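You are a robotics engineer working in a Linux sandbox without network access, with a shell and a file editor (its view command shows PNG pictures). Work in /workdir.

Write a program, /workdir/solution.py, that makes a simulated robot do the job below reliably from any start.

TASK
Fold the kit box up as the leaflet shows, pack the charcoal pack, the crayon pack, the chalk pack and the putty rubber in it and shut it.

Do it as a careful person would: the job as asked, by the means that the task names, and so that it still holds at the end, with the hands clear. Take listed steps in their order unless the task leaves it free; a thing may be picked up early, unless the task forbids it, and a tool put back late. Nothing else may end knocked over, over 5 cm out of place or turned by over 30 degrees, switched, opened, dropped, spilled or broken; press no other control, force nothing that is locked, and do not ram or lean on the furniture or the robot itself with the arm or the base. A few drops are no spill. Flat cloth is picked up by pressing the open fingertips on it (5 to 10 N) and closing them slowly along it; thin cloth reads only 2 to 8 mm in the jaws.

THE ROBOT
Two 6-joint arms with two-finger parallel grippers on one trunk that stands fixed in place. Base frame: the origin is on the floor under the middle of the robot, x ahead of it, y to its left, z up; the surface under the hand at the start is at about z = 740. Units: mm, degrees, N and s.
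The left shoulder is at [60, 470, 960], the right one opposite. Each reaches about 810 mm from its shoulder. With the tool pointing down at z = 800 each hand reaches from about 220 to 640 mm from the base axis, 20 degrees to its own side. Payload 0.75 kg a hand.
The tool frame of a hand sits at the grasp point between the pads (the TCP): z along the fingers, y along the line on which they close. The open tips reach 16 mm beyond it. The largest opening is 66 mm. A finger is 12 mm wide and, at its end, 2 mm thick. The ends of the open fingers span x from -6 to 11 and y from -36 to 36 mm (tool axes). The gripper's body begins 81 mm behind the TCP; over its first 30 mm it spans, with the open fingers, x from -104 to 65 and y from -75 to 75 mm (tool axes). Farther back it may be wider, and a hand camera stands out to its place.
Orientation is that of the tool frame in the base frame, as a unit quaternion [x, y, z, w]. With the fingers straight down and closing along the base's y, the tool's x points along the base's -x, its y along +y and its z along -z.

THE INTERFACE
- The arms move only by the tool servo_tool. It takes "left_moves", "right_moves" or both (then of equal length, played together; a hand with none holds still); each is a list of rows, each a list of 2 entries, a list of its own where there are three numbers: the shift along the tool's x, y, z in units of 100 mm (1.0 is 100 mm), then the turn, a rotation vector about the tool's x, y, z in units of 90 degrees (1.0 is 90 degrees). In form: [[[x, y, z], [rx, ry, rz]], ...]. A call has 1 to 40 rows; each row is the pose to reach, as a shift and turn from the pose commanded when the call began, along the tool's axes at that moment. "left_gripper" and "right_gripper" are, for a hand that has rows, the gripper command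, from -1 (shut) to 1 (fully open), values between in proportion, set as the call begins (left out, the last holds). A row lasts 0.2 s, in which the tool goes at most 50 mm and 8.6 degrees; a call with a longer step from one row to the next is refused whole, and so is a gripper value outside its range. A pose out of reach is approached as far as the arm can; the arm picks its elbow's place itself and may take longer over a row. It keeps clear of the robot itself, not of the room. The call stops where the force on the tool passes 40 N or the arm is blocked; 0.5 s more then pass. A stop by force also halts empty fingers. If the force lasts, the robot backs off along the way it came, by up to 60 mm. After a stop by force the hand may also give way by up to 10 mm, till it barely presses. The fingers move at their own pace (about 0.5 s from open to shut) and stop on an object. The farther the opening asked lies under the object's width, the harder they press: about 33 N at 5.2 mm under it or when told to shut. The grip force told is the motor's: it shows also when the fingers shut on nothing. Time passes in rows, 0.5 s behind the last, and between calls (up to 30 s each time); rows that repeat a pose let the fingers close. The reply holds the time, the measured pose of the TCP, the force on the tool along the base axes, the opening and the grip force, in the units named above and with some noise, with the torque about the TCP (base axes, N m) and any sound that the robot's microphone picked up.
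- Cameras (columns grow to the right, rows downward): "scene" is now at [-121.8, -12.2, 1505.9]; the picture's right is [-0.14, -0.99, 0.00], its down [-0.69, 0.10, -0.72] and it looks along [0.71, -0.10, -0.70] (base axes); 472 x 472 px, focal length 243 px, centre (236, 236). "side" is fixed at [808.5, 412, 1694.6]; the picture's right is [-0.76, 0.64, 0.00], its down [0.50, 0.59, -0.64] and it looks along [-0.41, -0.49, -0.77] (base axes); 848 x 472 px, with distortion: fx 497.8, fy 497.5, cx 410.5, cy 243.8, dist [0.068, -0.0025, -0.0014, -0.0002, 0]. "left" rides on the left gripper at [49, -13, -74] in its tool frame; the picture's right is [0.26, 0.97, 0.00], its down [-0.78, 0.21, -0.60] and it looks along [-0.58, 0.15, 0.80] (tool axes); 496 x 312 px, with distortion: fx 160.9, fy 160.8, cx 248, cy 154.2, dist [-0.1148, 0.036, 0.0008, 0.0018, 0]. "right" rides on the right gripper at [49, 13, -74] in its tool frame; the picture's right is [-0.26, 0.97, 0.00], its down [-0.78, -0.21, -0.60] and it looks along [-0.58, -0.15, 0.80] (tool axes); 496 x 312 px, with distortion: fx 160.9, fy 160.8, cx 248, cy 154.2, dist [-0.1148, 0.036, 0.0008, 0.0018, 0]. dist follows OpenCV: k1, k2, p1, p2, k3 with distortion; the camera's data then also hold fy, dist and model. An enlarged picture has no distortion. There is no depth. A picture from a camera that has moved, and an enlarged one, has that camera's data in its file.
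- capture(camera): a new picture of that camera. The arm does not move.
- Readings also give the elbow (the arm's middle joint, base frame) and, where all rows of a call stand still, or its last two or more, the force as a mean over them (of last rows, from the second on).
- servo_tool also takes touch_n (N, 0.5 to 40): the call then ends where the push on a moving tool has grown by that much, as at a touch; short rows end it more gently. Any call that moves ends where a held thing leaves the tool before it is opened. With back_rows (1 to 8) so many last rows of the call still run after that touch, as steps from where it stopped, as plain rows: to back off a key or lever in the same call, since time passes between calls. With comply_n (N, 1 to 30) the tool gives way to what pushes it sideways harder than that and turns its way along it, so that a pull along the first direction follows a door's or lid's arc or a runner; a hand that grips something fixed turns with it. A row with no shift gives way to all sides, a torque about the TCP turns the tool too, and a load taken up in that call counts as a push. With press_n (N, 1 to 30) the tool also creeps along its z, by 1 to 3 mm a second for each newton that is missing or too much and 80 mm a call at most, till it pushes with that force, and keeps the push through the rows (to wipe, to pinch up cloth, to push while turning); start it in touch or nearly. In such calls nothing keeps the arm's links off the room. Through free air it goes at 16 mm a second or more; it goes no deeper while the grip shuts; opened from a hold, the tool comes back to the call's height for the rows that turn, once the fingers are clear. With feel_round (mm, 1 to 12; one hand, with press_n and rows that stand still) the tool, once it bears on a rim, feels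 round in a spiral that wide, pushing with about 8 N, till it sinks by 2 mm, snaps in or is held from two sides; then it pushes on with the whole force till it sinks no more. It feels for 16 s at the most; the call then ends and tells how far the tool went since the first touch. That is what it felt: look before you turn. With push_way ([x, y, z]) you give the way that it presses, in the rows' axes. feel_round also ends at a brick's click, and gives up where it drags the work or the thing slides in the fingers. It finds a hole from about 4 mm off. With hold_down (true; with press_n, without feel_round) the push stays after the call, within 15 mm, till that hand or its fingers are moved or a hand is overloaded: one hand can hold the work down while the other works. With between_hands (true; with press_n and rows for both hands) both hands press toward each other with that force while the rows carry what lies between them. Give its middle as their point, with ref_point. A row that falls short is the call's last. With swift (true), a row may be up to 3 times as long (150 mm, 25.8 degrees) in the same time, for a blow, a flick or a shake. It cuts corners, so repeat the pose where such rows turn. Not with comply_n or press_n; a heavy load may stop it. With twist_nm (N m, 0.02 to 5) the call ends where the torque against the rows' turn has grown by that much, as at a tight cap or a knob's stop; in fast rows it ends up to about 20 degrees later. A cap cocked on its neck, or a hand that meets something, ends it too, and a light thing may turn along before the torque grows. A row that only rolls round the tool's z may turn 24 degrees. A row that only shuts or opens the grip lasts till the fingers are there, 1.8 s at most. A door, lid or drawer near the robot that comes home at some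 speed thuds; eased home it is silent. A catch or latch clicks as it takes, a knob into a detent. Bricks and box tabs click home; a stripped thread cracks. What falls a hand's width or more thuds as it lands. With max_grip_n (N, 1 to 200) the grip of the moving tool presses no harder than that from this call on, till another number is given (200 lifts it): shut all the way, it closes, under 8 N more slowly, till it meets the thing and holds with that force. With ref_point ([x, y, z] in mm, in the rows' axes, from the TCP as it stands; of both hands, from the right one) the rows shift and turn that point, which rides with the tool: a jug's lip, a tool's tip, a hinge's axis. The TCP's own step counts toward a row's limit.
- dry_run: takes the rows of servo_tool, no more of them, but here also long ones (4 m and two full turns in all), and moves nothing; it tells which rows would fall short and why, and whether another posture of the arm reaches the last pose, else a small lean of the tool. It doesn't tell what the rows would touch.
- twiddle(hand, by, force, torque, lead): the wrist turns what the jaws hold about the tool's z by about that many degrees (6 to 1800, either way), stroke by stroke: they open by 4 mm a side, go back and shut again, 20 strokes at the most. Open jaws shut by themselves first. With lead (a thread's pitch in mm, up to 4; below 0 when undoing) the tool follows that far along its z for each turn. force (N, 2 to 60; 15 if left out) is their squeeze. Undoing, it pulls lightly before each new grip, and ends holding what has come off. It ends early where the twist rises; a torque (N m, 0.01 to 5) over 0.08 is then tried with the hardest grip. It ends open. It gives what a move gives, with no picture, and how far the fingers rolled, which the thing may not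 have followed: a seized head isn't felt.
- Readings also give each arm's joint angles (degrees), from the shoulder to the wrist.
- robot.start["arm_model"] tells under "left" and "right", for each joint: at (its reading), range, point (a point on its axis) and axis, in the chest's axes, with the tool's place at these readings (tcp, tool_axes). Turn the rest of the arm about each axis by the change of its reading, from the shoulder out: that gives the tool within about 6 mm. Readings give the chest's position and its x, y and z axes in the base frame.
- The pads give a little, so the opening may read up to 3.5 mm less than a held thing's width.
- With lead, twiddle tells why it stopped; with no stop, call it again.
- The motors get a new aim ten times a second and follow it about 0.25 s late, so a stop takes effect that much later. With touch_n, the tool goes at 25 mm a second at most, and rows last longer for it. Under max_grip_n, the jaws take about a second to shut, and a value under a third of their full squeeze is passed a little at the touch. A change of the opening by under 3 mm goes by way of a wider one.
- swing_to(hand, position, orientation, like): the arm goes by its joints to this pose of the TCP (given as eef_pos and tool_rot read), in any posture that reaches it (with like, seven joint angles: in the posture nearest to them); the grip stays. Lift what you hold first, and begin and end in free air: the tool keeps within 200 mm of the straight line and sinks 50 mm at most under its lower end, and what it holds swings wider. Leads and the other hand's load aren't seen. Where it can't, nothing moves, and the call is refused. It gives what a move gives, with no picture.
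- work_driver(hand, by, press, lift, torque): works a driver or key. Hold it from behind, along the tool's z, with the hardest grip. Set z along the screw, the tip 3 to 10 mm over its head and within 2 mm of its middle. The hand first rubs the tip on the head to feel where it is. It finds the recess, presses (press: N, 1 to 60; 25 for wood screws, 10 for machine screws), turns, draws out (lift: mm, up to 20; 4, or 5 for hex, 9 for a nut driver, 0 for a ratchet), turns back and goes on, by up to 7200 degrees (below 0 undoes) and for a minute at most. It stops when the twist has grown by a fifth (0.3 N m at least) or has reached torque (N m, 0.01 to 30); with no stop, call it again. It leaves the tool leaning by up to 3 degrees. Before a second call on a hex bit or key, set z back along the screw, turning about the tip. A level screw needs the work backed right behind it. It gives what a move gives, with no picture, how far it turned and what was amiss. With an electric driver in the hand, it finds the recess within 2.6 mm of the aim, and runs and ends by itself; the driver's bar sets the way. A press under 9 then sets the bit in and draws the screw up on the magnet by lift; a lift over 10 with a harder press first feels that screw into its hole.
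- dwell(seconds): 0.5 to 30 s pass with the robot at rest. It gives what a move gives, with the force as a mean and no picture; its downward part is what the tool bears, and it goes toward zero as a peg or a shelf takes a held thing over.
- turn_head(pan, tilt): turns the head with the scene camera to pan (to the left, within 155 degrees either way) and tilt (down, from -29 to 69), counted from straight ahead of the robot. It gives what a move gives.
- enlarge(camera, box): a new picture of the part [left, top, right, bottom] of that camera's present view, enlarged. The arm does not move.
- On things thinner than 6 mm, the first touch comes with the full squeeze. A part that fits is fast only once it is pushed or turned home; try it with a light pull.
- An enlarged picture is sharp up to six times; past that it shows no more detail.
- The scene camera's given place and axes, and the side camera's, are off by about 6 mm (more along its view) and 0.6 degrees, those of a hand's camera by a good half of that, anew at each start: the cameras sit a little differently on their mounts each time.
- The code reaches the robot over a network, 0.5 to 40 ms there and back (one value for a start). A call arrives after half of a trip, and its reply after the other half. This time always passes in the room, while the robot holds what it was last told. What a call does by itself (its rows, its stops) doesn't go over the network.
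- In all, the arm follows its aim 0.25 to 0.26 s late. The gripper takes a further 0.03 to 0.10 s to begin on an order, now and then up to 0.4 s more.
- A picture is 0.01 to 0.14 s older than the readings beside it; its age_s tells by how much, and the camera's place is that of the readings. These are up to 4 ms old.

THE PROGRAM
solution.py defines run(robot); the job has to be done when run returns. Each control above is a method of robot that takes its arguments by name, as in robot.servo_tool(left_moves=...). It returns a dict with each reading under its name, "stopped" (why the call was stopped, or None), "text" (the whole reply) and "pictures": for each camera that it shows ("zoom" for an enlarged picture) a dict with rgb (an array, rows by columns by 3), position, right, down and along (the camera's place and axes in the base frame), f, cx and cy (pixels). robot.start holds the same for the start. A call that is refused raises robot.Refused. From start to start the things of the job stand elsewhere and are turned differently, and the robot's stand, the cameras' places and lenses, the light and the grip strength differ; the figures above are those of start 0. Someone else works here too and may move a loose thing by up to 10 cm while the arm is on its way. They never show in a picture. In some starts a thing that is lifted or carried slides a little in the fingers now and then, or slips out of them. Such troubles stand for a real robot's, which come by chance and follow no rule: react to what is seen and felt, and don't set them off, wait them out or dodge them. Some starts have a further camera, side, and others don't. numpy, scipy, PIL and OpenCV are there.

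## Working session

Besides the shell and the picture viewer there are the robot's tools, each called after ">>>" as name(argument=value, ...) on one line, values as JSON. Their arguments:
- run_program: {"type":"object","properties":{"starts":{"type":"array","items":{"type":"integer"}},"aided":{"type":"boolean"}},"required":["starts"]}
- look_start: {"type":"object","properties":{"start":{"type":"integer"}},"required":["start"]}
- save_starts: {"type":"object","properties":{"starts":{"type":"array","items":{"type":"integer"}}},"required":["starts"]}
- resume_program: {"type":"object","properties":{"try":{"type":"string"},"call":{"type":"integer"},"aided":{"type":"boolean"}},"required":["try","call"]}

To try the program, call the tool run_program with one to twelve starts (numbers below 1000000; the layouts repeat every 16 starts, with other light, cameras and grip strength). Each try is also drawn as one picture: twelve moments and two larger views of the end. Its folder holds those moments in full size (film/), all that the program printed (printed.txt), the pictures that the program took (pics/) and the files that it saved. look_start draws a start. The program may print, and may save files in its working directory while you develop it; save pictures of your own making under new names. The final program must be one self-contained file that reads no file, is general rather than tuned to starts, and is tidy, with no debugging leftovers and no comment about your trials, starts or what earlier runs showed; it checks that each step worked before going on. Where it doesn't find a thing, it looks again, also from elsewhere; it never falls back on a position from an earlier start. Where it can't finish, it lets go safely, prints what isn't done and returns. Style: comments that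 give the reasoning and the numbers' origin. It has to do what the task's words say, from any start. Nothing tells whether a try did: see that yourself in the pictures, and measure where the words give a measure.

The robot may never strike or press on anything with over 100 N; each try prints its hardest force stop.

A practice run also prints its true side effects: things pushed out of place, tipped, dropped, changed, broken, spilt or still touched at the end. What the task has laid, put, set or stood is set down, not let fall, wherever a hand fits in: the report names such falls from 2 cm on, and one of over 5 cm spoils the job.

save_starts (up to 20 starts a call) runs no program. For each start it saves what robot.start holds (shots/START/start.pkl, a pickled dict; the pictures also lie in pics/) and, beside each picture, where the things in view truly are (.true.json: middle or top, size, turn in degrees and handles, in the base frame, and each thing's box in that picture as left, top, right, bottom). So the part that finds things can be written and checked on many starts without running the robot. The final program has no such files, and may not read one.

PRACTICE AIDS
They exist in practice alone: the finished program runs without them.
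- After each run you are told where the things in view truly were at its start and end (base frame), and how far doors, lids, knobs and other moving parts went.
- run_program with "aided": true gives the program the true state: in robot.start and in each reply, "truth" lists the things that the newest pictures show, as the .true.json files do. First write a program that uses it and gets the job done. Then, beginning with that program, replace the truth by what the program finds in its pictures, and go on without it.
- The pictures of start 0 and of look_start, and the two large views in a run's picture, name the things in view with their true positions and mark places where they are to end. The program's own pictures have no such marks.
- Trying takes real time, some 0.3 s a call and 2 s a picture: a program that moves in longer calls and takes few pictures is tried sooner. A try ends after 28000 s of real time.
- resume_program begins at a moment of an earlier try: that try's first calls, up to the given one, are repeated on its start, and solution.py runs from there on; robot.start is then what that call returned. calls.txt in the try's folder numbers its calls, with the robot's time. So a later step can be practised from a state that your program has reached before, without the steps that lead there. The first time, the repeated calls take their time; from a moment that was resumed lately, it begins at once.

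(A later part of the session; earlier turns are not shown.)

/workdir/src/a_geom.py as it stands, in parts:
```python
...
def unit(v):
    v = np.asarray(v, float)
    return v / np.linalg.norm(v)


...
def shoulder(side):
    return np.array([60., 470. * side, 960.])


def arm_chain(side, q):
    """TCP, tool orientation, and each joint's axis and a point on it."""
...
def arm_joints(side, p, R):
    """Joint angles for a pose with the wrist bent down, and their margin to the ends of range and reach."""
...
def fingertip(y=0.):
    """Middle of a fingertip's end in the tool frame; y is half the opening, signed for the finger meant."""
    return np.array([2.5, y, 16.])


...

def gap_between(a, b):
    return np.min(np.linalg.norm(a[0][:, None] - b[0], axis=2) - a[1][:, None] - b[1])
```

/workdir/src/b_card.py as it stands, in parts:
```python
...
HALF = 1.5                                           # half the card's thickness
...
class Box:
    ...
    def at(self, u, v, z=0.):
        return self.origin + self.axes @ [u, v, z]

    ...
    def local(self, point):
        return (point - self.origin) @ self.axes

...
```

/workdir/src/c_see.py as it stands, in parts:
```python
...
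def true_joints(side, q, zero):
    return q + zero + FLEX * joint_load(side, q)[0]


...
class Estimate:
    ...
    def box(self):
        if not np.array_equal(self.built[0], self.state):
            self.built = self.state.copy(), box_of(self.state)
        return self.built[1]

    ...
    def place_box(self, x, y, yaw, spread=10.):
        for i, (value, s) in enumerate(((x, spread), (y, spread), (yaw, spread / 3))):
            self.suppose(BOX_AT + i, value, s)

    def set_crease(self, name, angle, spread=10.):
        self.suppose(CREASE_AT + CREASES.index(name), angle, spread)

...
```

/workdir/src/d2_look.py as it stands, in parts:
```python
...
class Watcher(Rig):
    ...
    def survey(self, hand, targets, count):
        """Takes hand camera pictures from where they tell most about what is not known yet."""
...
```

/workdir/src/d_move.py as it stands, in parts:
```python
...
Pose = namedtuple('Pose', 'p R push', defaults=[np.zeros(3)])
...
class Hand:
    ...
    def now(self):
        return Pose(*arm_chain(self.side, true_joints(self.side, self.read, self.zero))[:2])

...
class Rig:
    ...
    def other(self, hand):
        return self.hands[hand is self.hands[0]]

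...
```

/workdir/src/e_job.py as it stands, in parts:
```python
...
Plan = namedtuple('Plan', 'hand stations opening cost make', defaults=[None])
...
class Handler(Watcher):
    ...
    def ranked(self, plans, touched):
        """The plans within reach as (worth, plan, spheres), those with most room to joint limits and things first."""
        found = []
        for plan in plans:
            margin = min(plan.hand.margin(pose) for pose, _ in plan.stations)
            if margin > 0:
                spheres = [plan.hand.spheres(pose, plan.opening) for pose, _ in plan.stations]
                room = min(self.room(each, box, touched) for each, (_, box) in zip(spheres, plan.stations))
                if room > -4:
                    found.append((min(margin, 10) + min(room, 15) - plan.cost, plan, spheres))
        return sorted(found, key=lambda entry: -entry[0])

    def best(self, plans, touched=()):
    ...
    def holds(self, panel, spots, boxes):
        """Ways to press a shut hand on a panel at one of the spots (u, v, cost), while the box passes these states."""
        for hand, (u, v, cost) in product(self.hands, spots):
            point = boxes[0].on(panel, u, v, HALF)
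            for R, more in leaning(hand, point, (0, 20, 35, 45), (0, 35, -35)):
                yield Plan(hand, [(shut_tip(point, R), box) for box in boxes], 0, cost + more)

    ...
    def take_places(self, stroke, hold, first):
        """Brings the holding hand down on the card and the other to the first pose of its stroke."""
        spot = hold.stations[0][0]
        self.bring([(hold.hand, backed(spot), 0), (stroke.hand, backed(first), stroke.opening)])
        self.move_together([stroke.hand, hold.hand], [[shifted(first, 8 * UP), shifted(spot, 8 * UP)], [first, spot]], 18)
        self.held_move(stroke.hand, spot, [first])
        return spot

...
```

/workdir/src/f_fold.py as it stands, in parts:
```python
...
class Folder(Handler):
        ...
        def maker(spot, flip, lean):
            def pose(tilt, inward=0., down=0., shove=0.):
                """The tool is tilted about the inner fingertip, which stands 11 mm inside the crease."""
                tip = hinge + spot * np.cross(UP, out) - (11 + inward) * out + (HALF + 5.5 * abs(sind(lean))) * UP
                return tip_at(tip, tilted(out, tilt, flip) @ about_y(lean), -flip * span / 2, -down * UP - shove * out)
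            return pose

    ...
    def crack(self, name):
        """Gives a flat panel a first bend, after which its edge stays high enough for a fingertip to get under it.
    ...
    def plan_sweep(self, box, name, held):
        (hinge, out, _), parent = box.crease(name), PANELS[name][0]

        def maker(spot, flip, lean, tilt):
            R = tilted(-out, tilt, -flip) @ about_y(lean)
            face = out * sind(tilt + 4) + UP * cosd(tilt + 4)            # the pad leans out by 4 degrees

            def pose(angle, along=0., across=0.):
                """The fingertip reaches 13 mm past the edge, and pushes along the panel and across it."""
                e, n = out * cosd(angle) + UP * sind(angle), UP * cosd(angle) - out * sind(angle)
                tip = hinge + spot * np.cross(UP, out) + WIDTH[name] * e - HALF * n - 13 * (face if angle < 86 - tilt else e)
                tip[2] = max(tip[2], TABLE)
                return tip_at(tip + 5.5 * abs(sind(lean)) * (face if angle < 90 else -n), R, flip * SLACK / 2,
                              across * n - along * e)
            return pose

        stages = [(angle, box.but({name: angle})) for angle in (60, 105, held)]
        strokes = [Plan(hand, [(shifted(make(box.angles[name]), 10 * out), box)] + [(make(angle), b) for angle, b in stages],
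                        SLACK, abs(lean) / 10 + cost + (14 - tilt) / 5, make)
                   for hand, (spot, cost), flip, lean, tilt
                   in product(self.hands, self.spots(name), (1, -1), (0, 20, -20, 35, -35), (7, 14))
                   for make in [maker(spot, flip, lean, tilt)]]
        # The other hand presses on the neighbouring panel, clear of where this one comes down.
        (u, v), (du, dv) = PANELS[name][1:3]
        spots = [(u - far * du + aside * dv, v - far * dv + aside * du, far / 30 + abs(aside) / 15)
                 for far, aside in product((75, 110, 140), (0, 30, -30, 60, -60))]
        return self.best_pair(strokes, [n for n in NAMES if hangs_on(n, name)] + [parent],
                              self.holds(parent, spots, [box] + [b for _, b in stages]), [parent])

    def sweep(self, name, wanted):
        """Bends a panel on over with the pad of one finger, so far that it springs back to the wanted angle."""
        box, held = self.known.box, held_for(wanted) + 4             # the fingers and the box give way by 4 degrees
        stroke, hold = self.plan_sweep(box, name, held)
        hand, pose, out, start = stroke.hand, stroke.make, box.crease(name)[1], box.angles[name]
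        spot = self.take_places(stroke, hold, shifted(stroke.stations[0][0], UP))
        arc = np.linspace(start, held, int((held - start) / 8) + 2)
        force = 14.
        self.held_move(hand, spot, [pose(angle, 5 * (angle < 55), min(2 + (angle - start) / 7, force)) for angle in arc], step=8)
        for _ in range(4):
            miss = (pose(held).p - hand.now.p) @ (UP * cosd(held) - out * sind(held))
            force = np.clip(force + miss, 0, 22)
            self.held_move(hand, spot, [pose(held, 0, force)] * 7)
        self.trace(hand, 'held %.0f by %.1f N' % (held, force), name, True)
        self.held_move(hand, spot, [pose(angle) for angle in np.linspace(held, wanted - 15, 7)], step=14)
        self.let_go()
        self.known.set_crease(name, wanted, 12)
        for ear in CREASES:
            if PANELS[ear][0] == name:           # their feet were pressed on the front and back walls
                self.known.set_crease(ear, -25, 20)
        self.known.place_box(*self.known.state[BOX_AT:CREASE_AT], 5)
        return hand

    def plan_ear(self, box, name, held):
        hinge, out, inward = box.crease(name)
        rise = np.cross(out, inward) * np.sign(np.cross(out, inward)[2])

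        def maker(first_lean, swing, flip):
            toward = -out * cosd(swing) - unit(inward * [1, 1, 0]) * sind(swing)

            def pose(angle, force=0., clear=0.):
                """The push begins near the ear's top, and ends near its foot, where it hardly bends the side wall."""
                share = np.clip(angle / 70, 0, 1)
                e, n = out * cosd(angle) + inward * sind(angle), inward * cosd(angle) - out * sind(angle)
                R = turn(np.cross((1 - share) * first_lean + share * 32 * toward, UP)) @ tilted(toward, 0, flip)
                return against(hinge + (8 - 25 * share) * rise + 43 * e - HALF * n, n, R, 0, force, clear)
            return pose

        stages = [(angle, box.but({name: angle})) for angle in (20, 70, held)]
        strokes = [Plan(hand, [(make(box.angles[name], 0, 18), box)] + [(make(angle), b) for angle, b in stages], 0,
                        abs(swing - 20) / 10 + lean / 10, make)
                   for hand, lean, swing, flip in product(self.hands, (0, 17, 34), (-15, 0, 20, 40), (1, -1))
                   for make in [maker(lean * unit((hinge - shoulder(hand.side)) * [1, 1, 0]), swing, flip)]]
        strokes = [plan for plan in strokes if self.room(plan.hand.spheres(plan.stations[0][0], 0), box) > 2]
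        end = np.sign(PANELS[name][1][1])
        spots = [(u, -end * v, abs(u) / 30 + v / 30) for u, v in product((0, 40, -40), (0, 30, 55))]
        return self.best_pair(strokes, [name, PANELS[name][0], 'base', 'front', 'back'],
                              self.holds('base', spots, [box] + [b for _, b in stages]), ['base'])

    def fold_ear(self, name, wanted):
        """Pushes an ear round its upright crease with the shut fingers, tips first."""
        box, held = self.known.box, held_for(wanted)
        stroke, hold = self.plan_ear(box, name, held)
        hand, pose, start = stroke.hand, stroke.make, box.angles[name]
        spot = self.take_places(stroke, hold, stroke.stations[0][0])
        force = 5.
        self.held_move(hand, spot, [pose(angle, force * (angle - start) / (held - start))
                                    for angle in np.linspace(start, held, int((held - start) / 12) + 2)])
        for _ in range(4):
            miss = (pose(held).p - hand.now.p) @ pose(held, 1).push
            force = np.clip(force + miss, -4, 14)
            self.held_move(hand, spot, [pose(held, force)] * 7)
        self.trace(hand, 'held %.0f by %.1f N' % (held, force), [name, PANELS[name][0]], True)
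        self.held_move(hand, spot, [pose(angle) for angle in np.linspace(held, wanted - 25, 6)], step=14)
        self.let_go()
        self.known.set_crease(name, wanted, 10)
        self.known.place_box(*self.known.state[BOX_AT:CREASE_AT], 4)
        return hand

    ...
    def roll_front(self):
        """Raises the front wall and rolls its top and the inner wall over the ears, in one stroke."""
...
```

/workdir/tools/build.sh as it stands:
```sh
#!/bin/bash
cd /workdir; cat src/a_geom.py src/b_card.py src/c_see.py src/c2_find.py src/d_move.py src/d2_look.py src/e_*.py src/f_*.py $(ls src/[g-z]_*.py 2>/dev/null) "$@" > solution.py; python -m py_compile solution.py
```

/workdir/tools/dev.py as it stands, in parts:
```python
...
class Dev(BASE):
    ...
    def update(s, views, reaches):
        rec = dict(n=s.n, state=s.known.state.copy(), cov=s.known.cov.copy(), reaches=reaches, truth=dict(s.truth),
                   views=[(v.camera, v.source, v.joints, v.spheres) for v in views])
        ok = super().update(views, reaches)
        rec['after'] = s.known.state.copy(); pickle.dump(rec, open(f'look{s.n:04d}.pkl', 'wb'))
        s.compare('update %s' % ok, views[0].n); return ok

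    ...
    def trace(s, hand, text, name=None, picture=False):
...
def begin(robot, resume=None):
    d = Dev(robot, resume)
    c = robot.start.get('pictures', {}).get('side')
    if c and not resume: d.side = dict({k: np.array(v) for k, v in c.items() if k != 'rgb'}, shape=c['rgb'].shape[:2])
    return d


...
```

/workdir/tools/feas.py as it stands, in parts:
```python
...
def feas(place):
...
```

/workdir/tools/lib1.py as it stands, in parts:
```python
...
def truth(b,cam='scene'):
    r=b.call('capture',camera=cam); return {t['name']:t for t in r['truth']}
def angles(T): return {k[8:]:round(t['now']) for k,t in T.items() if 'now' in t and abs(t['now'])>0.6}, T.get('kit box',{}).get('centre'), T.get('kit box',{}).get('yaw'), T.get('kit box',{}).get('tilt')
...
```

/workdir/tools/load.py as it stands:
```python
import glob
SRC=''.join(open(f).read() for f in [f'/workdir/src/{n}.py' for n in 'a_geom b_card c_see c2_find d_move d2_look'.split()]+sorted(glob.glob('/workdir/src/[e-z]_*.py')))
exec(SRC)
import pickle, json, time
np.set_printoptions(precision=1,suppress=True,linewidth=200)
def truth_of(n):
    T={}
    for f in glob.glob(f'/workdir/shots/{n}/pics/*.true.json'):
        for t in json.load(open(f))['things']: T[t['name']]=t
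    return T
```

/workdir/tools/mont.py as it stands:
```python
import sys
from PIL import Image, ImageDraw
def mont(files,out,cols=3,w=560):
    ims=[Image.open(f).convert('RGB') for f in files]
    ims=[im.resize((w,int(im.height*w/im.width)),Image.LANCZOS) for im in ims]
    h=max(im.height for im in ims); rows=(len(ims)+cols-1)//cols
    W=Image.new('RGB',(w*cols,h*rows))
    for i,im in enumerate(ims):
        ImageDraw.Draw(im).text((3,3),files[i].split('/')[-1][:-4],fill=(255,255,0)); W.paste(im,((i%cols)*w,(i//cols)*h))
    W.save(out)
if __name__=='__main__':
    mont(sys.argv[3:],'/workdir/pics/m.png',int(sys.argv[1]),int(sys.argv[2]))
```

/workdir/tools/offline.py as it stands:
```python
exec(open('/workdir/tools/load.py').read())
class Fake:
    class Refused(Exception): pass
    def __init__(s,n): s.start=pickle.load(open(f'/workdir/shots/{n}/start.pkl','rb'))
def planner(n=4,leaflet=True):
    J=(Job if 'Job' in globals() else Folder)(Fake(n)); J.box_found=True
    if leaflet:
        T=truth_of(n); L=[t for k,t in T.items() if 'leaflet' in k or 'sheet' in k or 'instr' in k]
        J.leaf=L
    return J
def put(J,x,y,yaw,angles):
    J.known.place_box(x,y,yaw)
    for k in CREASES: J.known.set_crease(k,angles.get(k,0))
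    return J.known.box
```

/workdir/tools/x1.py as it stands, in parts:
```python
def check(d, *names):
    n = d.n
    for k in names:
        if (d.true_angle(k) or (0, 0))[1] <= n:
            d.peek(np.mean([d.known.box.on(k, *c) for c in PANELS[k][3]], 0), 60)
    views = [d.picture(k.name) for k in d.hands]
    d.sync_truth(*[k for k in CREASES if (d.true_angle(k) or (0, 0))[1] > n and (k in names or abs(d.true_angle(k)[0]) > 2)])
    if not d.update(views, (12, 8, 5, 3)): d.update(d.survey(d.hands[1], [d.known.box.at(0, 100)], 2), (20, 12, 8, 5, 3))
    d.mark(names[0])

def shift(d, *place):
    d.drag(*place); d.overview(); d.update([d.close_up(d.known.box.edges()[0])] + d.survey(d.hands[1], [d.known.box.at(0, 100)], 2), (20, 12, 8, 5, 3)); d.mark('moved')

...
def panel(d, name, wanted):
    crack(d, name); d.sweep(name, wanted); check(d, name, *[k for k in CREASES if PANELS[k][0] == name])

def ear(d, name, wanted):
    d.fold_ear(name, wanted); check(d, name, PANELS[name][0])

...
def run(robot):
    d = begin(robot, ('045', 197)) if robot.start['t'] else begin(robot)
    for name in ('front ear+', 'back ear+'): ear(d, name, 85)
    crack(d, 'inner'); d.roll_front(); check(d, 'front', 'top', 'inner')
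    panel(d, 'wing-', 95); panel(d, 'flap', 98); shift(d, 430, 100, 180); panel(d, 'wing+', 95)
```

```bash
cd /workdir; python - <<'E'
s=open('src/f_fold.py').read()
a=s.index("        strokes = [Plan(hand, [(make(box.angles[name], 0, 18), box)]"); b=s.index("        strokes = [plan for plan in strokes if self.room")
s=s[:a]+'''        strokes = [Plan(hand, [(make(box.angles[name], 0, clear), box)] + [(make(angle), b) for angle, b in stages], 0,
                        abs(swing - 20) / 10 + abs(lean) / 10 + clear / 10, make)
                   for hand, lean, swing, flip, clear in product(self.hands, (-20, 0, 20, 35), (-15, 0, 20, 40), (1, -1), (18, 26))
                   for make in [maker(lean * unit((hinge - shoulder(hand.side)) * [1, 1, 0]), swing, flip)]]
'''+s[b:]
open('src/f_fold.py','w').write(s)
E
export OMP_NUM_THREADS=1 OPENBLAS_NUM_THREADS=1
python tools/feas.py "[(402,102,185),(425,100,180),(440,110,180),(425,80,175)]"; tools/build.sh tools/dev.py tools/x1.py
```

```text
                  s-  s+ fe- be- fe+ be+ inn  w- fla  w+
(402, 102, 185)   21  -0  23  19  21  23  25  20  22  22 12s
(425, 100, 180)   16  18  23  19  23  23  25  22  22  22 12s
(440, 110, 180)   13  21  21  14  23  23  25  19  22  22 11s
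(425, 80, 175)     9  20  21  18  23  23  25  22  22  11 12s
```

>>> resume_program(try="045_start4", call=197, aided=true)

```text
start 4: the program ran to its end; ended at 383 s after 4 calls; force stops 0; side effects: kit box is still touched; picture: runs/046_start4/film.png
truly, at the start (base frame, mm): kit box middle [412.0, 35.0, 741.0], turned -165.0 degrees; charcoal pack middle [512.0, 430.0, 749.0], turned -65.0 degrees; kit box inside top [413.0, 33.0, 743.0], turned -165.0 degrees; crayon pack middle [650.0, 365.0, 748.0], turned 138.0 degrees; chalk pack middle [631.0, -557.0, 750.0], turned 45.0 degrees; putty rubber middle [500.0, -499.0, 749.0], turned 42.0 degrees; kit box front wall middle [378.0, 158.0, 741.0], turned to -0.0 degrees (shut 90.0, open 0.0); kit box wall top middle [370.0, 187.0, 741.0], turned to -0.0 degrees (shut 90.0, open 0.0); kit box right lid wing middle [371.0, -241.0, 741.0], turned to 0.0 degrees (shut 90.0, open 0.0); kit box right back ear middle [328.0, -121.0, 741.0], turned to 0.0 degrees (shut 90.0, open 0.0); kit box inner wall middle [362.0, 215.0, 741.0], turned to 0.0 degrees (shut 90.0, open 0.0); kit box lid middle [479.0, -207.0, 741.0], turned to 0.0 degrees (shut 90.0, open 0.0); kit box left front ear middle [497.0, 190.0, 741.0], turned to -0.0 degrees (shut 90.0, open 0.0); kit box back wall middle [447.0, -89.0, 741.0], turned to -0.0 degrees (shut 90.0, open 0.0); kit box right front ear middle [260.0, 125.0, 741.0], turned to -0.0 degrees (shut 90.0, open 0.0); kit box left side middle [531.0, 68.0, 741.0], turned to 0.0 degrees (shut 90.0, open 0.0)
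truly, at the end (base frame, mm): kit box middle [402.0, 103.0, 741.0], turned -175.0 degrees; charcoal pack middle [512.0, 430.0, 749.0], turned -65.0 degrees; kit box inside top [402.0, 101.0, 743.0], turned -175.0 degrees; crayon pack middle [650.0, 365.0, 748.0], turned 138.0 degrees; chalk pack middle [631.0, -557.0, 750.0], turned 45.0 degrees; putty rubber middle [500.0, -499.0, 749.0], turned 42.0 degrees; kit box right front ear middle [281.0, 216.0, 768.0], turned to -33.2 degrees (shut 90.0, open 0.0); kit box right side middle [306.0, 95.0, 768.0], turned to 91.5 degrees (shut 90.0, open 0.0); kit box left side middle [498.0, 110.0, 768.0], turned to 89.6 degrees (shut 90.0, open 0.0); kit box left back ear middle [477.0, 8.0, 768.0], turned to 85.0 degrees (shut 90.0, open 0.0); kit box back wall middle [412.0, -25.0, 741.0], turned to 0.0 degrees (shut 90.0, open 0.0); kit box left front ear middle [461.0, 209.0, 768.0], turned to 84.2 degrees (shut 90.0, open 0.0); kit box front wall middle [392.0, 231.0, 742.0], turned to 0.0 degrees (shut 90.0, open 0.0); kit box wall top middle [389.0, 260.0, 742.0], turned to 0.3 degrees (shut 90.0, open 0.0); kit box right back ear middle [301.0, -29.0, 768.0], turned to -31.9 degrees (shut 90.0, open 0.0); kit box inner wall middle [387.0, 290.0, 742.0], turned to -0.1 degrees (shut 90.0, open 0.0)
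truly, parts that move: kit box front wall turns from 90 (shut) to 0 (open) degrees: -0 at the start, -0 to 0.2 on the way, 0 at the end; kit box wall top turns from 90 (shut) to 0 (open) degrees: -0 at the start, -0 to 0.3 on the way, 0.3 at the end; kit box right lid wing turns from 90 (shut) to 0 (open) degrees: 0 at the start, 0 to 0.2 on the way, 0.2 at the end; kit box right back ear turns from 90 (shut) to 0 (open) degrees: 0 at the start, -32 to 0 on the way, -31.9 at the end; kit box inner wall turns from 90 (shut) to 0 (open) degrees: 0 at the start, -0.1 to 0 on the way, -0.1 at the end; kit box lid turns from 90 (shut) to 0 (open) degrees: 0 at the start, -0.1 to 0 on the way, -0 at the end; kit box left front ear turns from 90 (shut) to 0 (open) degrees: -0 at the start, -42.4 to 145.2 on the way, 84.2 at the end; kit box back wall turns from 90 (shut) to 0 (open) degrees: -0 at the start, -0.1 to 0.1 on the way, 0 at the end
ove_together
    raise Trouble('a pose is out of reach')
<run_path>.Trouble: a pose is out of reach
```

```bash
cd /workdir; cat > tools/tr.sh <<'E'
#!/bin/bash
# tr.sh N pattern: the last N runs' traces, short
cd /workdir; for r in $(ls -d runs/* | tail -$1); do echo $r; grep -E "$2|TROUB|STOP|Error|REFUS|Trouble" $r/trace.txt | sed -e 's/  */ /g' -e 's/\[ /[/g' -e 's/, 74[0-9].0\]/]/' -e 's/front ear/fe/g; s/back ear/be/g; s/\.0\([], ]\)/\1/g; s/ tilt 0//; s/update //' | cut -c1-${3:-150}; done
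E
tools/tr.sh 1 "^\[|TEXT" 200
```

```text
runs/046_start4
 raise Trouble('a pose is out of reach')
<run_path>.Trouble: a pose is out of reach
```

```bash
cd /workdir; python - <<'E'
s=open('src/f_fold.py').read()
s=s.replace("for angle in (20, 70, held)]","for angle in (0, 18, 35, 52, 70, 105, held)]")
s=s.replace("for angle in (60, 105, held)]","for angle in (40, 75, 110, held)]")
s=s.replace("self.holds('base', spots, [box] + [b for _, b in stages]), ['base'])\n\n    def fold_ear","self.holds('base', spots, [b for _, b in stages[-2:]]), ['base'])\n\n    def fold_ear")
open('src/f_fold.py','w').write(s)
s=open('src/e_job.py').read()
a=s.index("        for plan in plans:\n            margin"); b=s.index("        return sorted(found")
s=s[:a]+'''        for plan in plans:
            if all(plan.hand.margin(pose) > 0 for pose, _ in plan.stations):
                joints = np.array([arm_joints(plan.hand.side, pose.p, pose.R)[0] for pose, _ in plan.stations])
                spheres = [plan.hand.spheres(pose, plan.opening) for pose, _ in plan.stations]
                room = min(self.room(each, box, touched) for each, (_, box) in zip(spheres, plan.stations))
                if room > -4 and np.all(np.abs(np.diff(joints, axis=0)) < 120):      # no joint passes its end between them
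                    margin = min(plan.hand.margin(pose) for pose, _ in plan.stations)
                    found.append((min(margin, 10) + min(room, 15) - plan.cost, plan, spheres))
'''+s[b:]
open('src/e_job.py','w').write(s)
E
export OMP_NUM_THREADS=1 OPENBLAS_NUM_THREADS=1
python tools/feas.py "[(402,102,185),(425,100,180)]"; tools/build.sh tools/dev.py tools/x1.py
```

```text
                  s-  s+ fe- be- fe+ be+ inn  w- fla  w+
(402, 102, 185)   21  -0  23  19  21  23  25  20  22  22 13s
(425, 100, 180)   16  18  23  19  23  23  25  22  22  22 11s
```

>>> resume_program(try="045_start4", call=197, aided=true)

```text
start 4: the program ran to its end; ended at 414 s after 24 calls; force stops 1, the hardest at 40 N; side effects: none; picture: runs/047_start4/film.png
truly, at the start (base frame, mm): kit box middle [412.0, 35.0, 741.0], turned -165.0 degrees; charcoal pack middle [512.0, 430.0, 749.0], turned -65.0 degrees; kit box inside top [413.0, 33.0, 743.0], turned -165.0 degrees; crayon pack middle [650.0, 365.0, 748.0], turned 138.0 degrees; chalk pack middle [631.0, -557.0, 750.0], turned 45.0 degrees; putty rubber middle [500.0, -499.0, 749.0], turned 42.0 degrees; kit box front wall middle [378.0, 158.0, 741.0], turned to -0.0 degrees (shut 90.0, open 0.0); kit box wall top middle [370.0, 187.0, 741.0], turned to -0.0 degrees (shut 90.0, open 0.0); kit box right lid wing middle [371.0, -241.0, 741.0], turned to 0.0 degrees (shut 90.0, open 0.0); kit box right back ear middle [328.0, -121.0, 741.0], turned to 0.0 degrees (shut 90.0, open 0.0); kit box inner wall middle [362.0, 215.0, 741.0], turned to 0.0 degrees (shut 90.0, open 0.0); kit box lid middle [479.0, -207.0, 741.0], turned to 0.0 degrees (shut 90.0, open 0.0); kit box left front ear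 middle [497.0, 190.0, 741.0], turned to -0.0 degrees (shut 90.0, open 0.0); kit box back wall middle [447.0, -89.0, 741.0], turned to -0.0 degrees (shut 90.0, open 0.0); kit box right front ear middle [260.0, 125.0, 741.0], turned to -0.0 degrees (shut 90.0, open 0.0); kit box left side middle [531.0, 68.0, 741.0], turned to 0.0 degrees (shut 90.0, open 0.0)
truly, at the end (base frame, mm): kit box middle [428.0, 98.0, 741.0], turned 170.0 degrees; charcoal pack middle [512.0, 430.0, 749.0], turned -65.0 degrees; kit box inside top [427.0, 96.0, 743.0], turned 170.0 degrees; crayon pack middle [650.0, 365.0, 748.0], turned 138.0 degrees; chalk pack middle [631.0, -557.0, 750.0], turned 45.0 degrees; putty rubber middle [500.0, -499.0, 749.0], turned 42.0 degrees; kit box right back ear middle [310.0, -10.0, 768.0], turned to -2.3 degrees (shut 90.0, open 0.0); kit box right side middle [334.0, 115.0, 768.0], turned to 92.5 degrees (shut 90.0, open 0.0); kit box back wall middle [405.0, -28.0, 742.0], turned to 0.0 degrees (shut 90.0, open 0.0); kit box front wall middle [451.0, 224.0, 742.0], turned to 0.4 degrees (shut 90.0, open 0.0); kit box right lid wing middle [271.0, -133.0, 742.0], turned to 0.4 degrees (shut 90.0, open 0.0); kit box lid middle [383.0, -149.0, 742.0], turned to -0.0 degrees (shut 90.0, open 0.0); kit box right front ear middle [355.0, 241.0, 768.0], turned to -2.6 degrees (shut 90.0, open 0.0); kit box left front ear middle [512.0, 185.0, 768.0], turned to 84.0 degrees (shut 90.0, open 0.0); kit box wall top middle [456.0, 253.0, 742.0], turned to 0.8 degrees (shut 90.0, open 0.0); kit box left side middle [523.0, 81.0, 768.0], turned to 89.6 degrees (shut 90.0, open 0.0)
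truly, parts that move: kit box front wall turns from 90 (shut) to 0 (open) degrees: -0 at the start, -5.3 to 0.4 on the way, 0.4 at the end; kit box wall top turns from 90 (shut) to 0 (open) degrees: -0 at the start, -0 to 2.8 on the way, 0.8 at the end; kit box right lid wing turns from 90 (shut) to 0 (open) degrees: 0 at the start, 0 to 0.4 on the way, 0.4 at the end; kit box right back ear turns from 90 (shut) to 0 (open) degrees: 0 at the start, -31.9 to 0 on the way, -2.3 at the end; kit box inner wall turns from 90 (shut) to 0 (open) degrees: 0 at the start, -0.1 to 1.4 on the way, 1.2 at the end; kit box lid turns from 90 (shut) to 0 (open) degrees: 0 at the start, 0 to 0 on the way, -0 at the end; kit box left front ear turns from 90 (shut) to 0 (open) degrees: -0 at the start, -0 to 84.2 on the way, 84 at the end; kit box back wall turns from 90 (shut) to 0 (open) degrees: -0 at the start, -0 to 1.2 on the way, 0 at the end
ts limit at 40 N (the readings are from after the stop); the commanded pose is now the measured one
```

```bash
cd /workdir; tools/tr.sh 1 "^\[|TEXT" 200
```

```text
runs/047_start4
[207] l held 143 by 0.7 N: err [1.7 -1. -2.1] F [5.6 -7. 4.9] w 0 g 18.2 fe+=14 side+=115 box [429, 91] 172 1
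[212] False box [399.7 103.1] -175.2 true [426, 96] 170 | side+ 92/92 | side- 90/90 | fe+ 4/4 | fe- 84/84 | be+ -32/-32 | be- 85/85
[216] False box [399.7 103.1] -175.2 true [426, 96] 170 | side+ 92/92 | fe+ 4/4 | fe- 84/84 | be+ -32/-32
STOP 221 stopped in row 12 (left hand): the force on the tool passed its limit at 40 N (the readings are from after the stop); the commanded pose is now the measured one
 raise Trouble(reply['stopped'] or 'a pose was not reached')
<run_path>.Trouble: stopped in row 12 (left hand): the force on the tool passed its limit at 40 N (the readings are from after the stop); the commanded pose is now the measured one
```

```bash
cd /workdir; python - <<'E'
s=open('src/f_fold.py').read()
s=s.replace("share = np.clip(angle / 70, 0, 1)","share = np.clip((angle - start) / 25, 0, 1)")
s=s.replace("        rise = np.cross(out, inward) * np.sign(np.cross(out, inward)[2])\n","        rise, start = np.cross(out, inward) * np.sign(np.cross(out, inward)[2]), box.angles[name]\n")
s=s.replace("for angle in (0, 18, 35, 52, 70, 105, held)]","for angle in (start + 8, start + 16, start + 25, 70, 105, held)]")
s=s.replace("[(make(box.angles[name], 0, clear), box)]","[(make(start, 0, clear), box)]").replace("+ 43 * e - HALF * n, n, R","+ 47 * e - HALF * n, n, R")
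s=s.replace("abs(swing - 20) / 10 + abs(lean) / 10 + clear / 10","abs(swing) / 10 + abs(lean) / 10 + clear / 10")
s=s.replace("for angle in np.linspace(start, held, int((held - start) / 12) + 2)])","for angle in np.linspace(start, held, int((held - start) / 8) + 2)])")
s=s.replace("self.known.set_crease(ear, -25, 20)","self.known.set_crease(ear, -10, 15)")
open('src/f_fold.py','w').write(s)
s=open('tools/x1.py').read()
a=s.index("    d = begin(")
s=s[:a]+'''    d = begin(robot, ('041', 78)) if robot.start['t'] else begin(robot)
    panel(d, 'side-', 85); panel(d, 'side+', 85)
    for name in ('front ear-', 'back ear-', 'front ear+', 'back ear+'): ear(d, name, 85)
    crack(d, 'inner'); d.roll_front(); check(d, 'front', 'top', 'inner')
    panel(d, 'wing-', 95); panel(d, 'flap', 98); shift(d, 430, 100, 180); panel(d, 'wing+', 95)
'''
s=s.replace("    if not d.update(views, (12, 8, 5, 3)): d.update(d.survey(d.hands[1], [d.known.box.at(0, 100)], 2), (20, 12, 8, 5, 3))\n",
"""    t = d.truth['kit box']
    if np.linalg.norm(d.known.box.origin[:2] - t['centre'][:2]) > 8: d.known.place_box(*t['centre'][:2], t['yaw'], 3)
    if not d.update(views, (12, 8, 5, 3)): d.update(d.survey(d.hands[1], [d.known.box.at(0, 100)], 2), (20, 12, 8, 5, 3))
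""")
open('tools/x1.py','w').write(s)
s=open('tools/feas.py').read()
s=s.replace(":-35",":-10").replace("93","85")
open('tools/feas.py','w').write(s)
E
export OMP_NUM_THREADS=1 OPENBLAS_NUM_THREADS=1
python tools/feas.py "[(405,102,185),(425,100,180)]"; tools/build.sh tools/dev.py tools/x1.py
```

```text
                  s-  s+ fe- be- fe+ be+ inn  w- fla  w+
(405, 102, 185)   20   3  16  10  14  16  25  19  22  22 14s
(425, 100, 180)   16  18  16  10  16  16  25  22  22  22 14s
```

>>> resume_program(try="041_start4", call=78, aided=true)

```text
start 4: the program ran to its end; ended at 351 s after 96 calls; force stops 0; side effects: none; picture: runs/048_start4/film.png
truly, at the start (base frame, mm): kit box middle [412.0, 35.0, 741.0], turned -165.0 degrees; charcoal pack middle [512.0, 430.0, 749.0], turned -65.0 degrees; kit box inside top [413.0, 33.0, 743.0], turned -165.0 degrees; crayon pack middle [650.0, 365.0, 748.0], turned 138.0 degrees; chalk pack middle [631.0, -557.0, 750.0], turned 45.0 degrees; putty rubber middle [500.0, -499.0, 749.0], turned 42.0 degrees; kit box front wall middle [378.0, 158.0, 741.0], turned to -0.0 degrees (shut 90.0, open 0.0); kit box wall top middle [370.0, 187.0, 741.0], turned to -0.0 degrees (shut 90.0, open 0.0); kit box right lid wing middle [371.0, -241.0, 741.0], turned to 0.0 degrees (shut 90.0, open 0.0); kit box right back ear middle [328.0, -121.0, 741.0], turned to 0.0 degrees (shut 90.0, open 0.0); kit box inner wall middle [362.0, 215.0, 741.0], turned to 0.0 degrees (shut 90.0, open 0.0); kit box lid middle [479.0, -207.0, 741.0], turned to 0.0 degrees (shut 90.0, open 0.0); kit box left front ear middle [497.0, 190.0, 741.0], turned to -0.0 degrees (shut 90.0, open 0.0); kit box back wall middle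 [447.0, -89.0, 741.0], turned to -0.0 degrees (shut 90.0, open 0.0); kit box right front ear middle [260.0, 125.0, 741.0], turned to -0.0 degrees (shut 90.0, open 0.0); kit box left side middle [531.0, 68.0, 741.0], turned to 0.0 degrees (shut 90.0, open 0.0)
truly, at the end (base frame, mm): kit box middle [428.0, 100.0, 741.0], turned -178.0 degrees; charcoal pack middle [512.0, 430.0, 749.0], turned -65.0 degrees; kit box inside top [428.0, 99.0, 743.0], turned -178.0 degrees; crayon pack middle [650.0, 365.0, 748.0], turned 138.0 degrees; chalk pack middle [631.0, -557.0, 750.0], turned 45.0 degrees; putty rubber middle [500.0, -499.0, 749.0], turned 42.0 degrees; kit box left back ear middle [506.0, 1.0, 775.0], turned to 84.1 degrees (shut 90.0, open 0.0); kit box left front ear middle [500.0, 203.0, 775.0], turned to 85.4 degrees (shut 90.0, open 0.0); kit box back wall middle [431.0, -28.0, 742.0], turned to 0.0 degrees (shut 90.0, open 0.0); kit box left side middle [531.0, 103.0, 767.0], turned to 74.8 degrees (shut 90.0, open 0.0); kit box right side middle [328.0, 98.0, 768.0], turned to 82.6 degrees (shut 90.0, open 0.0); kit box front wall middle [425.0, 229.0, 742.0], turned to 0.0 degrees (shut 90.0, open 0.0); kit box right back ear middle [331.0, -30.0, 768.0], turned to -0.3 degrees (shut 90.0, open 0.0); kit box right front ear middle [325.0, 225.0, 768.0], turned to -0.2 degrees (shut 90.0, open 0.0); kit box wall top middle [424.0, 259.0, 742.0], turned to 0.3 degrees (shut 90.0, open 0.0); kit box inner wall middle [423.0, 288.0, 742.0], turned to -0.0 degrees (shut 90.0, open 0.0)
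truly, parts that move: kit box front wall turns from 90 (shut) to 0 (open) degrees: -0 at the start, -0 to 0.6 on the way, 0 at the end; kit box wall top turns from 90 (shut) to 0 (open) degrees: -0 at the start, -0 to 0.6 on the way, 0.3 at the end; kit box right lid wing turns from 90 (shut) to 0 (open) degrees: 0 at the start, 0 to 0.2 on the way, 0.2 at the end; kit box right back ear turns from 90 (shut) to 0 (open) degrees: 0 at the start, -12.4 to 0.2 on the way, -0.3 at the end; kit box inner wall turns from 90 (shut) to 0 (open) degrees: 0 at the start, 0 to 0 on the way, -0 at the end; kit box lid turns from 90 (shut) to 0 (open) degrees: 0 at the start, 0 to 0.1 on the way, -0 at the end; kit box left front ear turns from 90 (shut) to 0 (open) degrees: -0 at the start, -16.2 to 145.4 on the way, 85.4 at the end; kit box back wall turns from 90 (shut) to 0 (open) degrees: -0 at the start, -0.1 to 0.2 on the way, 0 at the end
se Trouble(reply['stopped'] or 'a pose was not reached')
<run_path>.Trouble: a pose was not reached
```

```bash
cd /workdir; tools/tr.sh 1 "^\[|TEXT" 170 | grep -v "closed\|half"
```

```text
runs/048_start4
[86] l begun: err [2. -3.3 -0.5] F [-18.4 7.3 21.2] w 62 g 14 side-=7 box [426, 103] 180 0
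[90] l tilted: err [7.1 -3.9 -5.5] F [-3.3 1.2 22. ] w 38.8 g 0 side-=11 box [420, 103] -179 0
[95] True box [411.2 104. ] -178.3 true [413, 102] -178 | side- 11/11
[105] l held 147 by 22 N: err [0.4 -1.6 1.6] F [-9.2 3.9 4.8] w 55.6 g 3.7 side-=142 box [412, 103] -178 0
[110] True box [412.1 105. ] -177.4 true [411, 103] -178 | side- 87/84 | fe- -2/-3 | be- -3/-3
[119] l begun: err [-0.9 -1.1 -0.5] F [10. -8.3 22.7] w 61.6 g 12.8 side+=9 box [417, 102] -178 0
[123] l tilted: err [2.5 0.8 -1.8] F [13.9 -9. 24.6] w 49.3 g 14.1 side+=30 box [424, 101] -178 0
[128] True box [423.7 102.5] -178.2 true [427, 101] -178 | side+ 13/13 | side- 85/83 | fe- -3/-3 | be- -2/-3
[138] r held 147 by 9.9 N: err [4.2 0.5 -4.8] F [6.8 6.8 10.6] w 55.3 g 2.3 side+=141 box [428, 101] -179 0
[143] True box [426.9 101.3] -178.5 true [429, 101] -179 | side+ 83/83 | side- 84/83 | fe- -3/-3 | be- -3/-3
[153] l held 143 by -2.8 N: err [-1.1 1.5 0.4] F [-0.2 0.1 2.7] w 0.1 g 17.7 fe-=145 side-=78 box [428, 101] -179 0
[158] True box [426.4 101. ] -178.2 true [428, 100] -178 | side+ 84/83 | side- 77/75 | fe- 84/85 | be- -3/-3
[168] r held 143 by 1.5 N: err [-0.1 -1.7 0.3] F [2.2 3.5 2.8] w 0 g 17.1 be-=143 side-=79 box [428, 100] -178 0
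[173] True box [425.8 102.2] -178.1 true [428, 100] -178 | side+ 83/83 | side- 75/75 | fe- 86/85 | be- 84/84
TEXT 174 ['right hand out of reach, approached as far as the arm can: row 13 (row 13: the arm would meet the other arm; short by 6 mm and 5 degrees)']
 raise Trouble(reply['stopped'] or 'a pose was not reached')
<run_path>.Trouble: a pose was not reached
```

```bash
cd /workdir; cat >> tools/offline.py <<'E'
def resumed(run,mark,n=4):
    J=planner(n); d=pickle.load(open(glob.glob(f'/workdir/runs/{run}_*/marks.pkl')[0],'rb')); st=pickle.loads(d[mark])
    J.known.__dict__.update(st['known'])
    for h,v in zip(J.hands,st['hands']):
        h.__dict__.update(v); h.aim=Pose(*h.aim); h.sent=Pose(*h.sent)
    J.leaflet=st['leaflet']; return J
E
cat > /tmp/t.py <<'E'
exec(open('/workdir/tools/offline.py').read())
J=resumed('048',173)
st,ho=J.plan_ear(J.known.box,'front ear+',143)
print(st.hand.name,ho.hand.name)
def mv(hand,poses,opening=None,step=0):
    print(hand.name,'from',hand.aim.p,hand.aim.R[:,2],'other',J.other(hand).now.p,J.other(hand).now.R[:,2])
    for p in poses:
        a,b=hand.spheres(p),J.other(hand).spheres(); g=np.linalg.norm(a[0][:,None]-b[0],axis=2)-a[1][:,None]-b[1]
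        print(p.p,p.R[:,2],round(g.min()),np.unravel_index(g.argmin(),g.shape))
    raise SystemExit
J.move=mv
J.take_places(st,ho,st.stations[0][0])
E
python /tmp/t.py | sed 's/np.int64//g'
```

```text
left right
right from [485.2 -39.5 856.3] [ 0.2  0.5 -0.8] other [427.3 133.5 844. ] [-0. -0. -1.]
[481.6 -33.5 854.4] [ 0.2  0.5 -0.9] 94 ((9), (9))
[478.  -27.4 852.7] [ 0.2  0.5 -0.9] 90 ((9), (9))
[474.2 -21.2 851.2] [ 0.2  0.5 -0.9] 77 ((12), (11))
[470.3 -15.  849.8] [ 0.2  0.5 -0.9] 65 ((12), (11))
[466.4  -8.6 848.5] [ 0.2  0.5 -0.9] 54 ((12), (11))
[462.3  -2.2 847.4] [ 0.2  0.5 -0.9] 45 ((12), (11))
[458.    4.3 846.4] [ 0.2  0.5 -0.9] 36 ((12), (11))
[453.7  10.9 845.6] [ 0.3  0.5 -0.9] 30 ((12), (11))
[449.1  17.6 844.8] [ 0.3  0.5 -0.8] 24 ((12), (11))
[444.4  24.3 844.2] [ 0.3  0.5 -0.8] 20 ((12), (11))
[439.5  31.2 843.8] [ 0.3  0.5 -0.8] 18 ((12), (11))
[434.5  38.1 843.4] [ 0.3  0.5 -0.8] 15 ((12), (14))
[429.2  45.  843.2] [ 0.3  0.5 -0.8] 11 ((12), (14))
[423.7  52.1 843. ] [ 0.3  0.5 -0.8] 8 ((12), (14))
[418.   59.1 843. ] [ 0.3  0.5 -0.8] 7 ((12), (14))
```

```bash
cd /workdir; python - <<'E'
s=open('src/a_geom.py').read()
s=s.replace('''def gap_between(a, b):
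    return np.min(np.linalg.norm(a[0][:, None] - b[0], axis=2) - a[1][:, None] - b[1])
''','''def gap_between(a, b):
    """Gap between the spheres of two arms, less the 18 mm that the robot itself keeps between them."""
    return np.min(np.linalg.norm(a[0][:, None] - b[0], axis=2) - a[1][:, None] - b[1]) - 18
''')
open('src/a_geom.py','w').write(s)
s=open('tools/x1.py').read()
s=s.replace("('041', 78)","('048', 173)").replace("    panel(d, 'side-', 85); panel(d, 'side+', 85)\n","").replace("('front ear-', 'back ear-', 'front ear+', 'back ear+'): ear","('front ear+', 'back ear+'): ear")
open('tools/x1.py','w').write(s)
E
export OMP_NUM_THREADS=1 OPENBLAS_NUM_THREADS=1
python tools/feas.py "[(425,100,180)]"; tools/build.sh tools/dev.py tools/x1.py
```

```text
                  s-  s+ fe- be- fe+ be+ inn  w- fla  w+
(425, 100, 180)   16  18  16  10  16  16  25  22  22  22 14s
```

>>> resume_program(try="048_start4", call=173, aided=true)

```text
start 4: the program ran to its end; ended at 385 s after 20 calls; force stops 1, the hardest at 40 N; side effects: kit box right back ear is still touched; picture: runs/049_start4/film.png
truly, at the start (base frame, mm): kit box middle [412.0, 35.0, 741.0], turned -165.0 degrees; charcoal pack middle [512.0, 430.0, 749.0], turned -65.0 degrees; kit box inside top [413.0, 33.0, 743.0], turned -165.0 degrees; crayon pack middle [650.0, 365.0, 748.0], turned 138.0 degrees; chalk pack middle [631.0, -557.0, 750.0], turned 45.0 degrees; putty rubber middle [500.0, -499.0, 749.0], turned 42.0 degrees; kit box front wall middle [378.0, 158.0, 741.0], turned to -0.0 degrees (shut 90.0, open 0.0); kit box wall top middle [370.0, 187.0, 741.0], turned to -0.0 degrees (shut 90.0, open 0.0); kit box right lid wing middle [371.0,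 -241.0, 741.0], turned to 0.0 degrees (shut 90.0, open 0.0); kit box right back ear middle [328.0, -121.0, 741.0], turned to 0.0 degrees (shut 90.0, open 0.0); kit box inner wall middle [362.0, 215.0, 741.0], turned to 0.0 degrees (shut 90.0, open 0.0); kit box lid middle [479.0, -207.0, 741.0], turned to 0.0 degrees (shut 90.0, open 0.0); kit box left front ear middle [497.0, 190.0, 741.0], turned to -0.0 degrees (shut 90.0, open 0.0); kit box back wall middle [447.0, -89.0, 741.0], turned to -0.0 degrees (shut 90.0, open 0.0); kit box right front ear middle [260.0, 125.0, 741.0], turned to -0.0 degrees (shut 90.0, open 0.0); kit box left side middle [531.0, 68.0, 741.0], turned to 0.0 degrees (shut 90.0, open 0.0)
truly, at the end (base frame, mm): kit box middle [482.0, 110.0, 741.0], turned 174.0 degrees; charcoal pack middle [512.0, 430.0, 749.0], turned -65.0 degrees; kit box inside top [482.0, 108.0, 743.0], turned 174.0 degrees; crayon pack middle [650.0, 365.0, 748.0], turned 138.0 degrees; chalk pack middle [631.0, -557.0, 750.0], turned 45.0 degrees; putty rubber middle [500.0, -499.0, 749.0], turned 42.0 degrees; kit box right back ear middle [382.0, -7.0, 767.0], turned to 14.8 degrees (shut 90.0, open 0.0); kit box right side middle [388.0, 120.0, 768.0], turned to 94.3 degrees (shut 90.0, open 0.0); kit box back wall middle [468.0, -18.0, 742.0], turned to -0.0 degrees (shut 90.0, open 0.0); kit box front wall middle [496.0, 237.0, 742.0], turned to 0.7 degrees (shut 90.0, open 0.0); kit box right lid wing middle [342.0, -132.0, 742.0], turned to 0.3 degrees (shut 90.0, open 0.0); kit box left front ear middle [568.0, 202.0, 775.0], turned to 85.1 degrees (shut 90.0, open 0.0); kit box left side middle [585.0, 98.0, 767.0], turned to 74.8 degrees (shut 90.0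, open 0.0); kit box right front ear middle [402.0, 246.0, 768.0], turned to 1.0 degrees (shut 90.0, open 0.0); kit box wall top middle [499.0, 267.0, 742.0], turned to 0.2 degrees (shut 90.0, open 0.0); kit box lid middle [455.0, -140.0, 741.0], turned to 0.0 degrees (shut 90.0, open 0.0)
truly, parts that move: kit box front wall turns from 90 (shut) to 0 (open) degrees: -0 at the start, -0 to 0.7 on the way, 0.7 at the end; kit box wall top turns from 90 (shut) to 0 (open) degrees: -0 at the start, -0 to 0.8 on the way, 0.2 at the end; kit box right lid wing turns from 90 (shut) to 0 (open) degrees: 0 at the start, 0 to 0.3 on the way, 0.3 at the end; kit box right back ear turns from 90 (shut) to 0 (open) degrees: 0 at the start, -12.4 to 14.8 on the way, 14.8 at the end; kit box inner wall turns from 90 (shut) to 0 (open) degrees: 0 at the start, 0 to 0.2 on the way, 0.2 at the end; kit box lid turns from 90 (shut) to 0 (open) degrees: 0 at the start, 0 to 0.1 on the way, 0 at the end; kit box left front ear turns from 90 (shut) to 0 (open) degrees: -0 at the start, -16.2 to 145.4 on the way, 85.1 at the end; kit box back wall turns from 90 (shut) to 0 (open) degrees: -0 at the start, -0.1 to 0.2 on the way, -0 at the end
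ts limit at 40 N (the readings are from after the stop); the commanded pose is now the measured one
```

```bash
cd /workdir; tools/tr.sh 1 "^\[|TEXT" 190 | grep -v "closed\|half"
```

```text
runs/049_start4
[183] l held 143 by 3.1 N: err [1.3 -2.4 -2.8] F [-0.4 -0.4 2.3] w 0 g 18.2 fe+=1 side+=98 box [455, 82] 170 0
[188] True box [449.9 87.7] 168.8 true [451, 86] 169 | side+ 84/83 | side- 76/75 | fe+ 2/2 | fe- 85/85 | be- 83/84
STOP 193 stopped in row 17 (right hand): the force on the tool passed its limit at 40 N (the readings are from after the stop); the commanded pose is now the measured one
 raise Trouble(reply['stopped'] or 'a pose was not reached')
<run_path>.Trouble: stopped in row 17 (right hand): the force on the tool passed its limit at 40 N (the readings are from after the stop); the commanded pose is now the measured one
```

```bash
cd /workdir; P=runs/049_start4/pics; ls $P | grep png | tr '\n' ' '; cat > /tmp/t.py <<'E'
exec(open('/workdir/tools/offline.py').read())
J=resumed('048',173); b=J.known.box
st,ho=J.plan_ear(b,'front ear+',143)
print(st.hand.name,st.cost,'hold',b.local(ho.stations[0][0].p))
for a in (-3,5,14,22,40,70):
    p=st.make(a); print(a,'tip',b.local(p.p+p.R@fingertip()),'z',p.R[:,2]@b.axes,'y',p.R[:,1]@b.axes)
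L=pickle.load(open('/workdir/runs/049_start4/log.pkl','rb'))
for n,s,read,sent,F,M,push in L:
    if 175<n<184: 
        h=J.hands[s<0]; p,R=arm_chain(s,true_joints(s,read,h.zero))[:2]; print(n,s,b.local(p+R@fingertip()),F@b.axes)
E
python /tmp/t.py; python tools/mont.py 2 600 $(ls $P/*.png | head -5 | tail -4)
```

```text
216_right.png 227_zoom.png 230_zoom.png 231_left.png 232_right.png left 1.8 hold [ 4.2 35.8 20.7]
-3 tip [ 110.4 -144.8   35.5] z [ 0.  0. -1.] y [ 0. -1.  0.]
5 tip [ 103.3 -145.6   31.2] z [ 0.   0.1 -1. ] y [-0.  -1.  -0.1]
14 tip [  95.  -145.6   23.2] z [ 0.   0.3 -1. ] y [-0.  -1.  -0.3]
22 tip [  87.5 -144.5   16.1] z [-0.   0.5 -0.9] y [ 0.  -0.9 -0.5]
40 tip [  73.1 -138.6   15.1] z [ 0.   0.5 -0.8] y [ 0.  -0.8 -0.5]
70 tip [  55.7 -119.    17.3] z [ 0.   0.5 -0.8] y [ 0.  -0.8 -0.5]
176 1 [ 122.9 -149.8   33.4] [-2.6  1.6  4.9]
176 -1 [ 1.6 29.9  6. ] [ 8.3 11.8  5.2]
177 1 [ 123.1 -150.    32.9] [-2.1  1.5  2.6]
177 -1 [ 1.1 28.9  5.7] [ 3.8  5.8 17.2]
178 1 [ 67.4 -68.3  13.5] [ 5.9 -3.8  4.2]
178 -1 [-18.   41.4   5.9] [-1.4  8.8 15.3]
179 1 [ 67.5 -67.8  13.3] [ 4.7 -5.1  4. ]
179 -1 [-17.7  41.1   6. ] [-1.9  9.  16.5]
180 1 [ 67.4 -67.9  13.2] [ 5.  -3.8  2.6]
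180 -1 [-17.5  41.    5.9] [-2.7  8.3 16.8]
181 1 [ 67.3 -67.8  13.5] [ 3.9 -3.   2.2]
181 -1 [-17.4  40.7   5.8] [-7.5  3.2 16.8]
182 1 [ 66.  -67.2  13.5] [-0.4 -0.4  2.3]
182 -1 [-17.3  40.5   5.8] [-7.   3.5 17.5]
```

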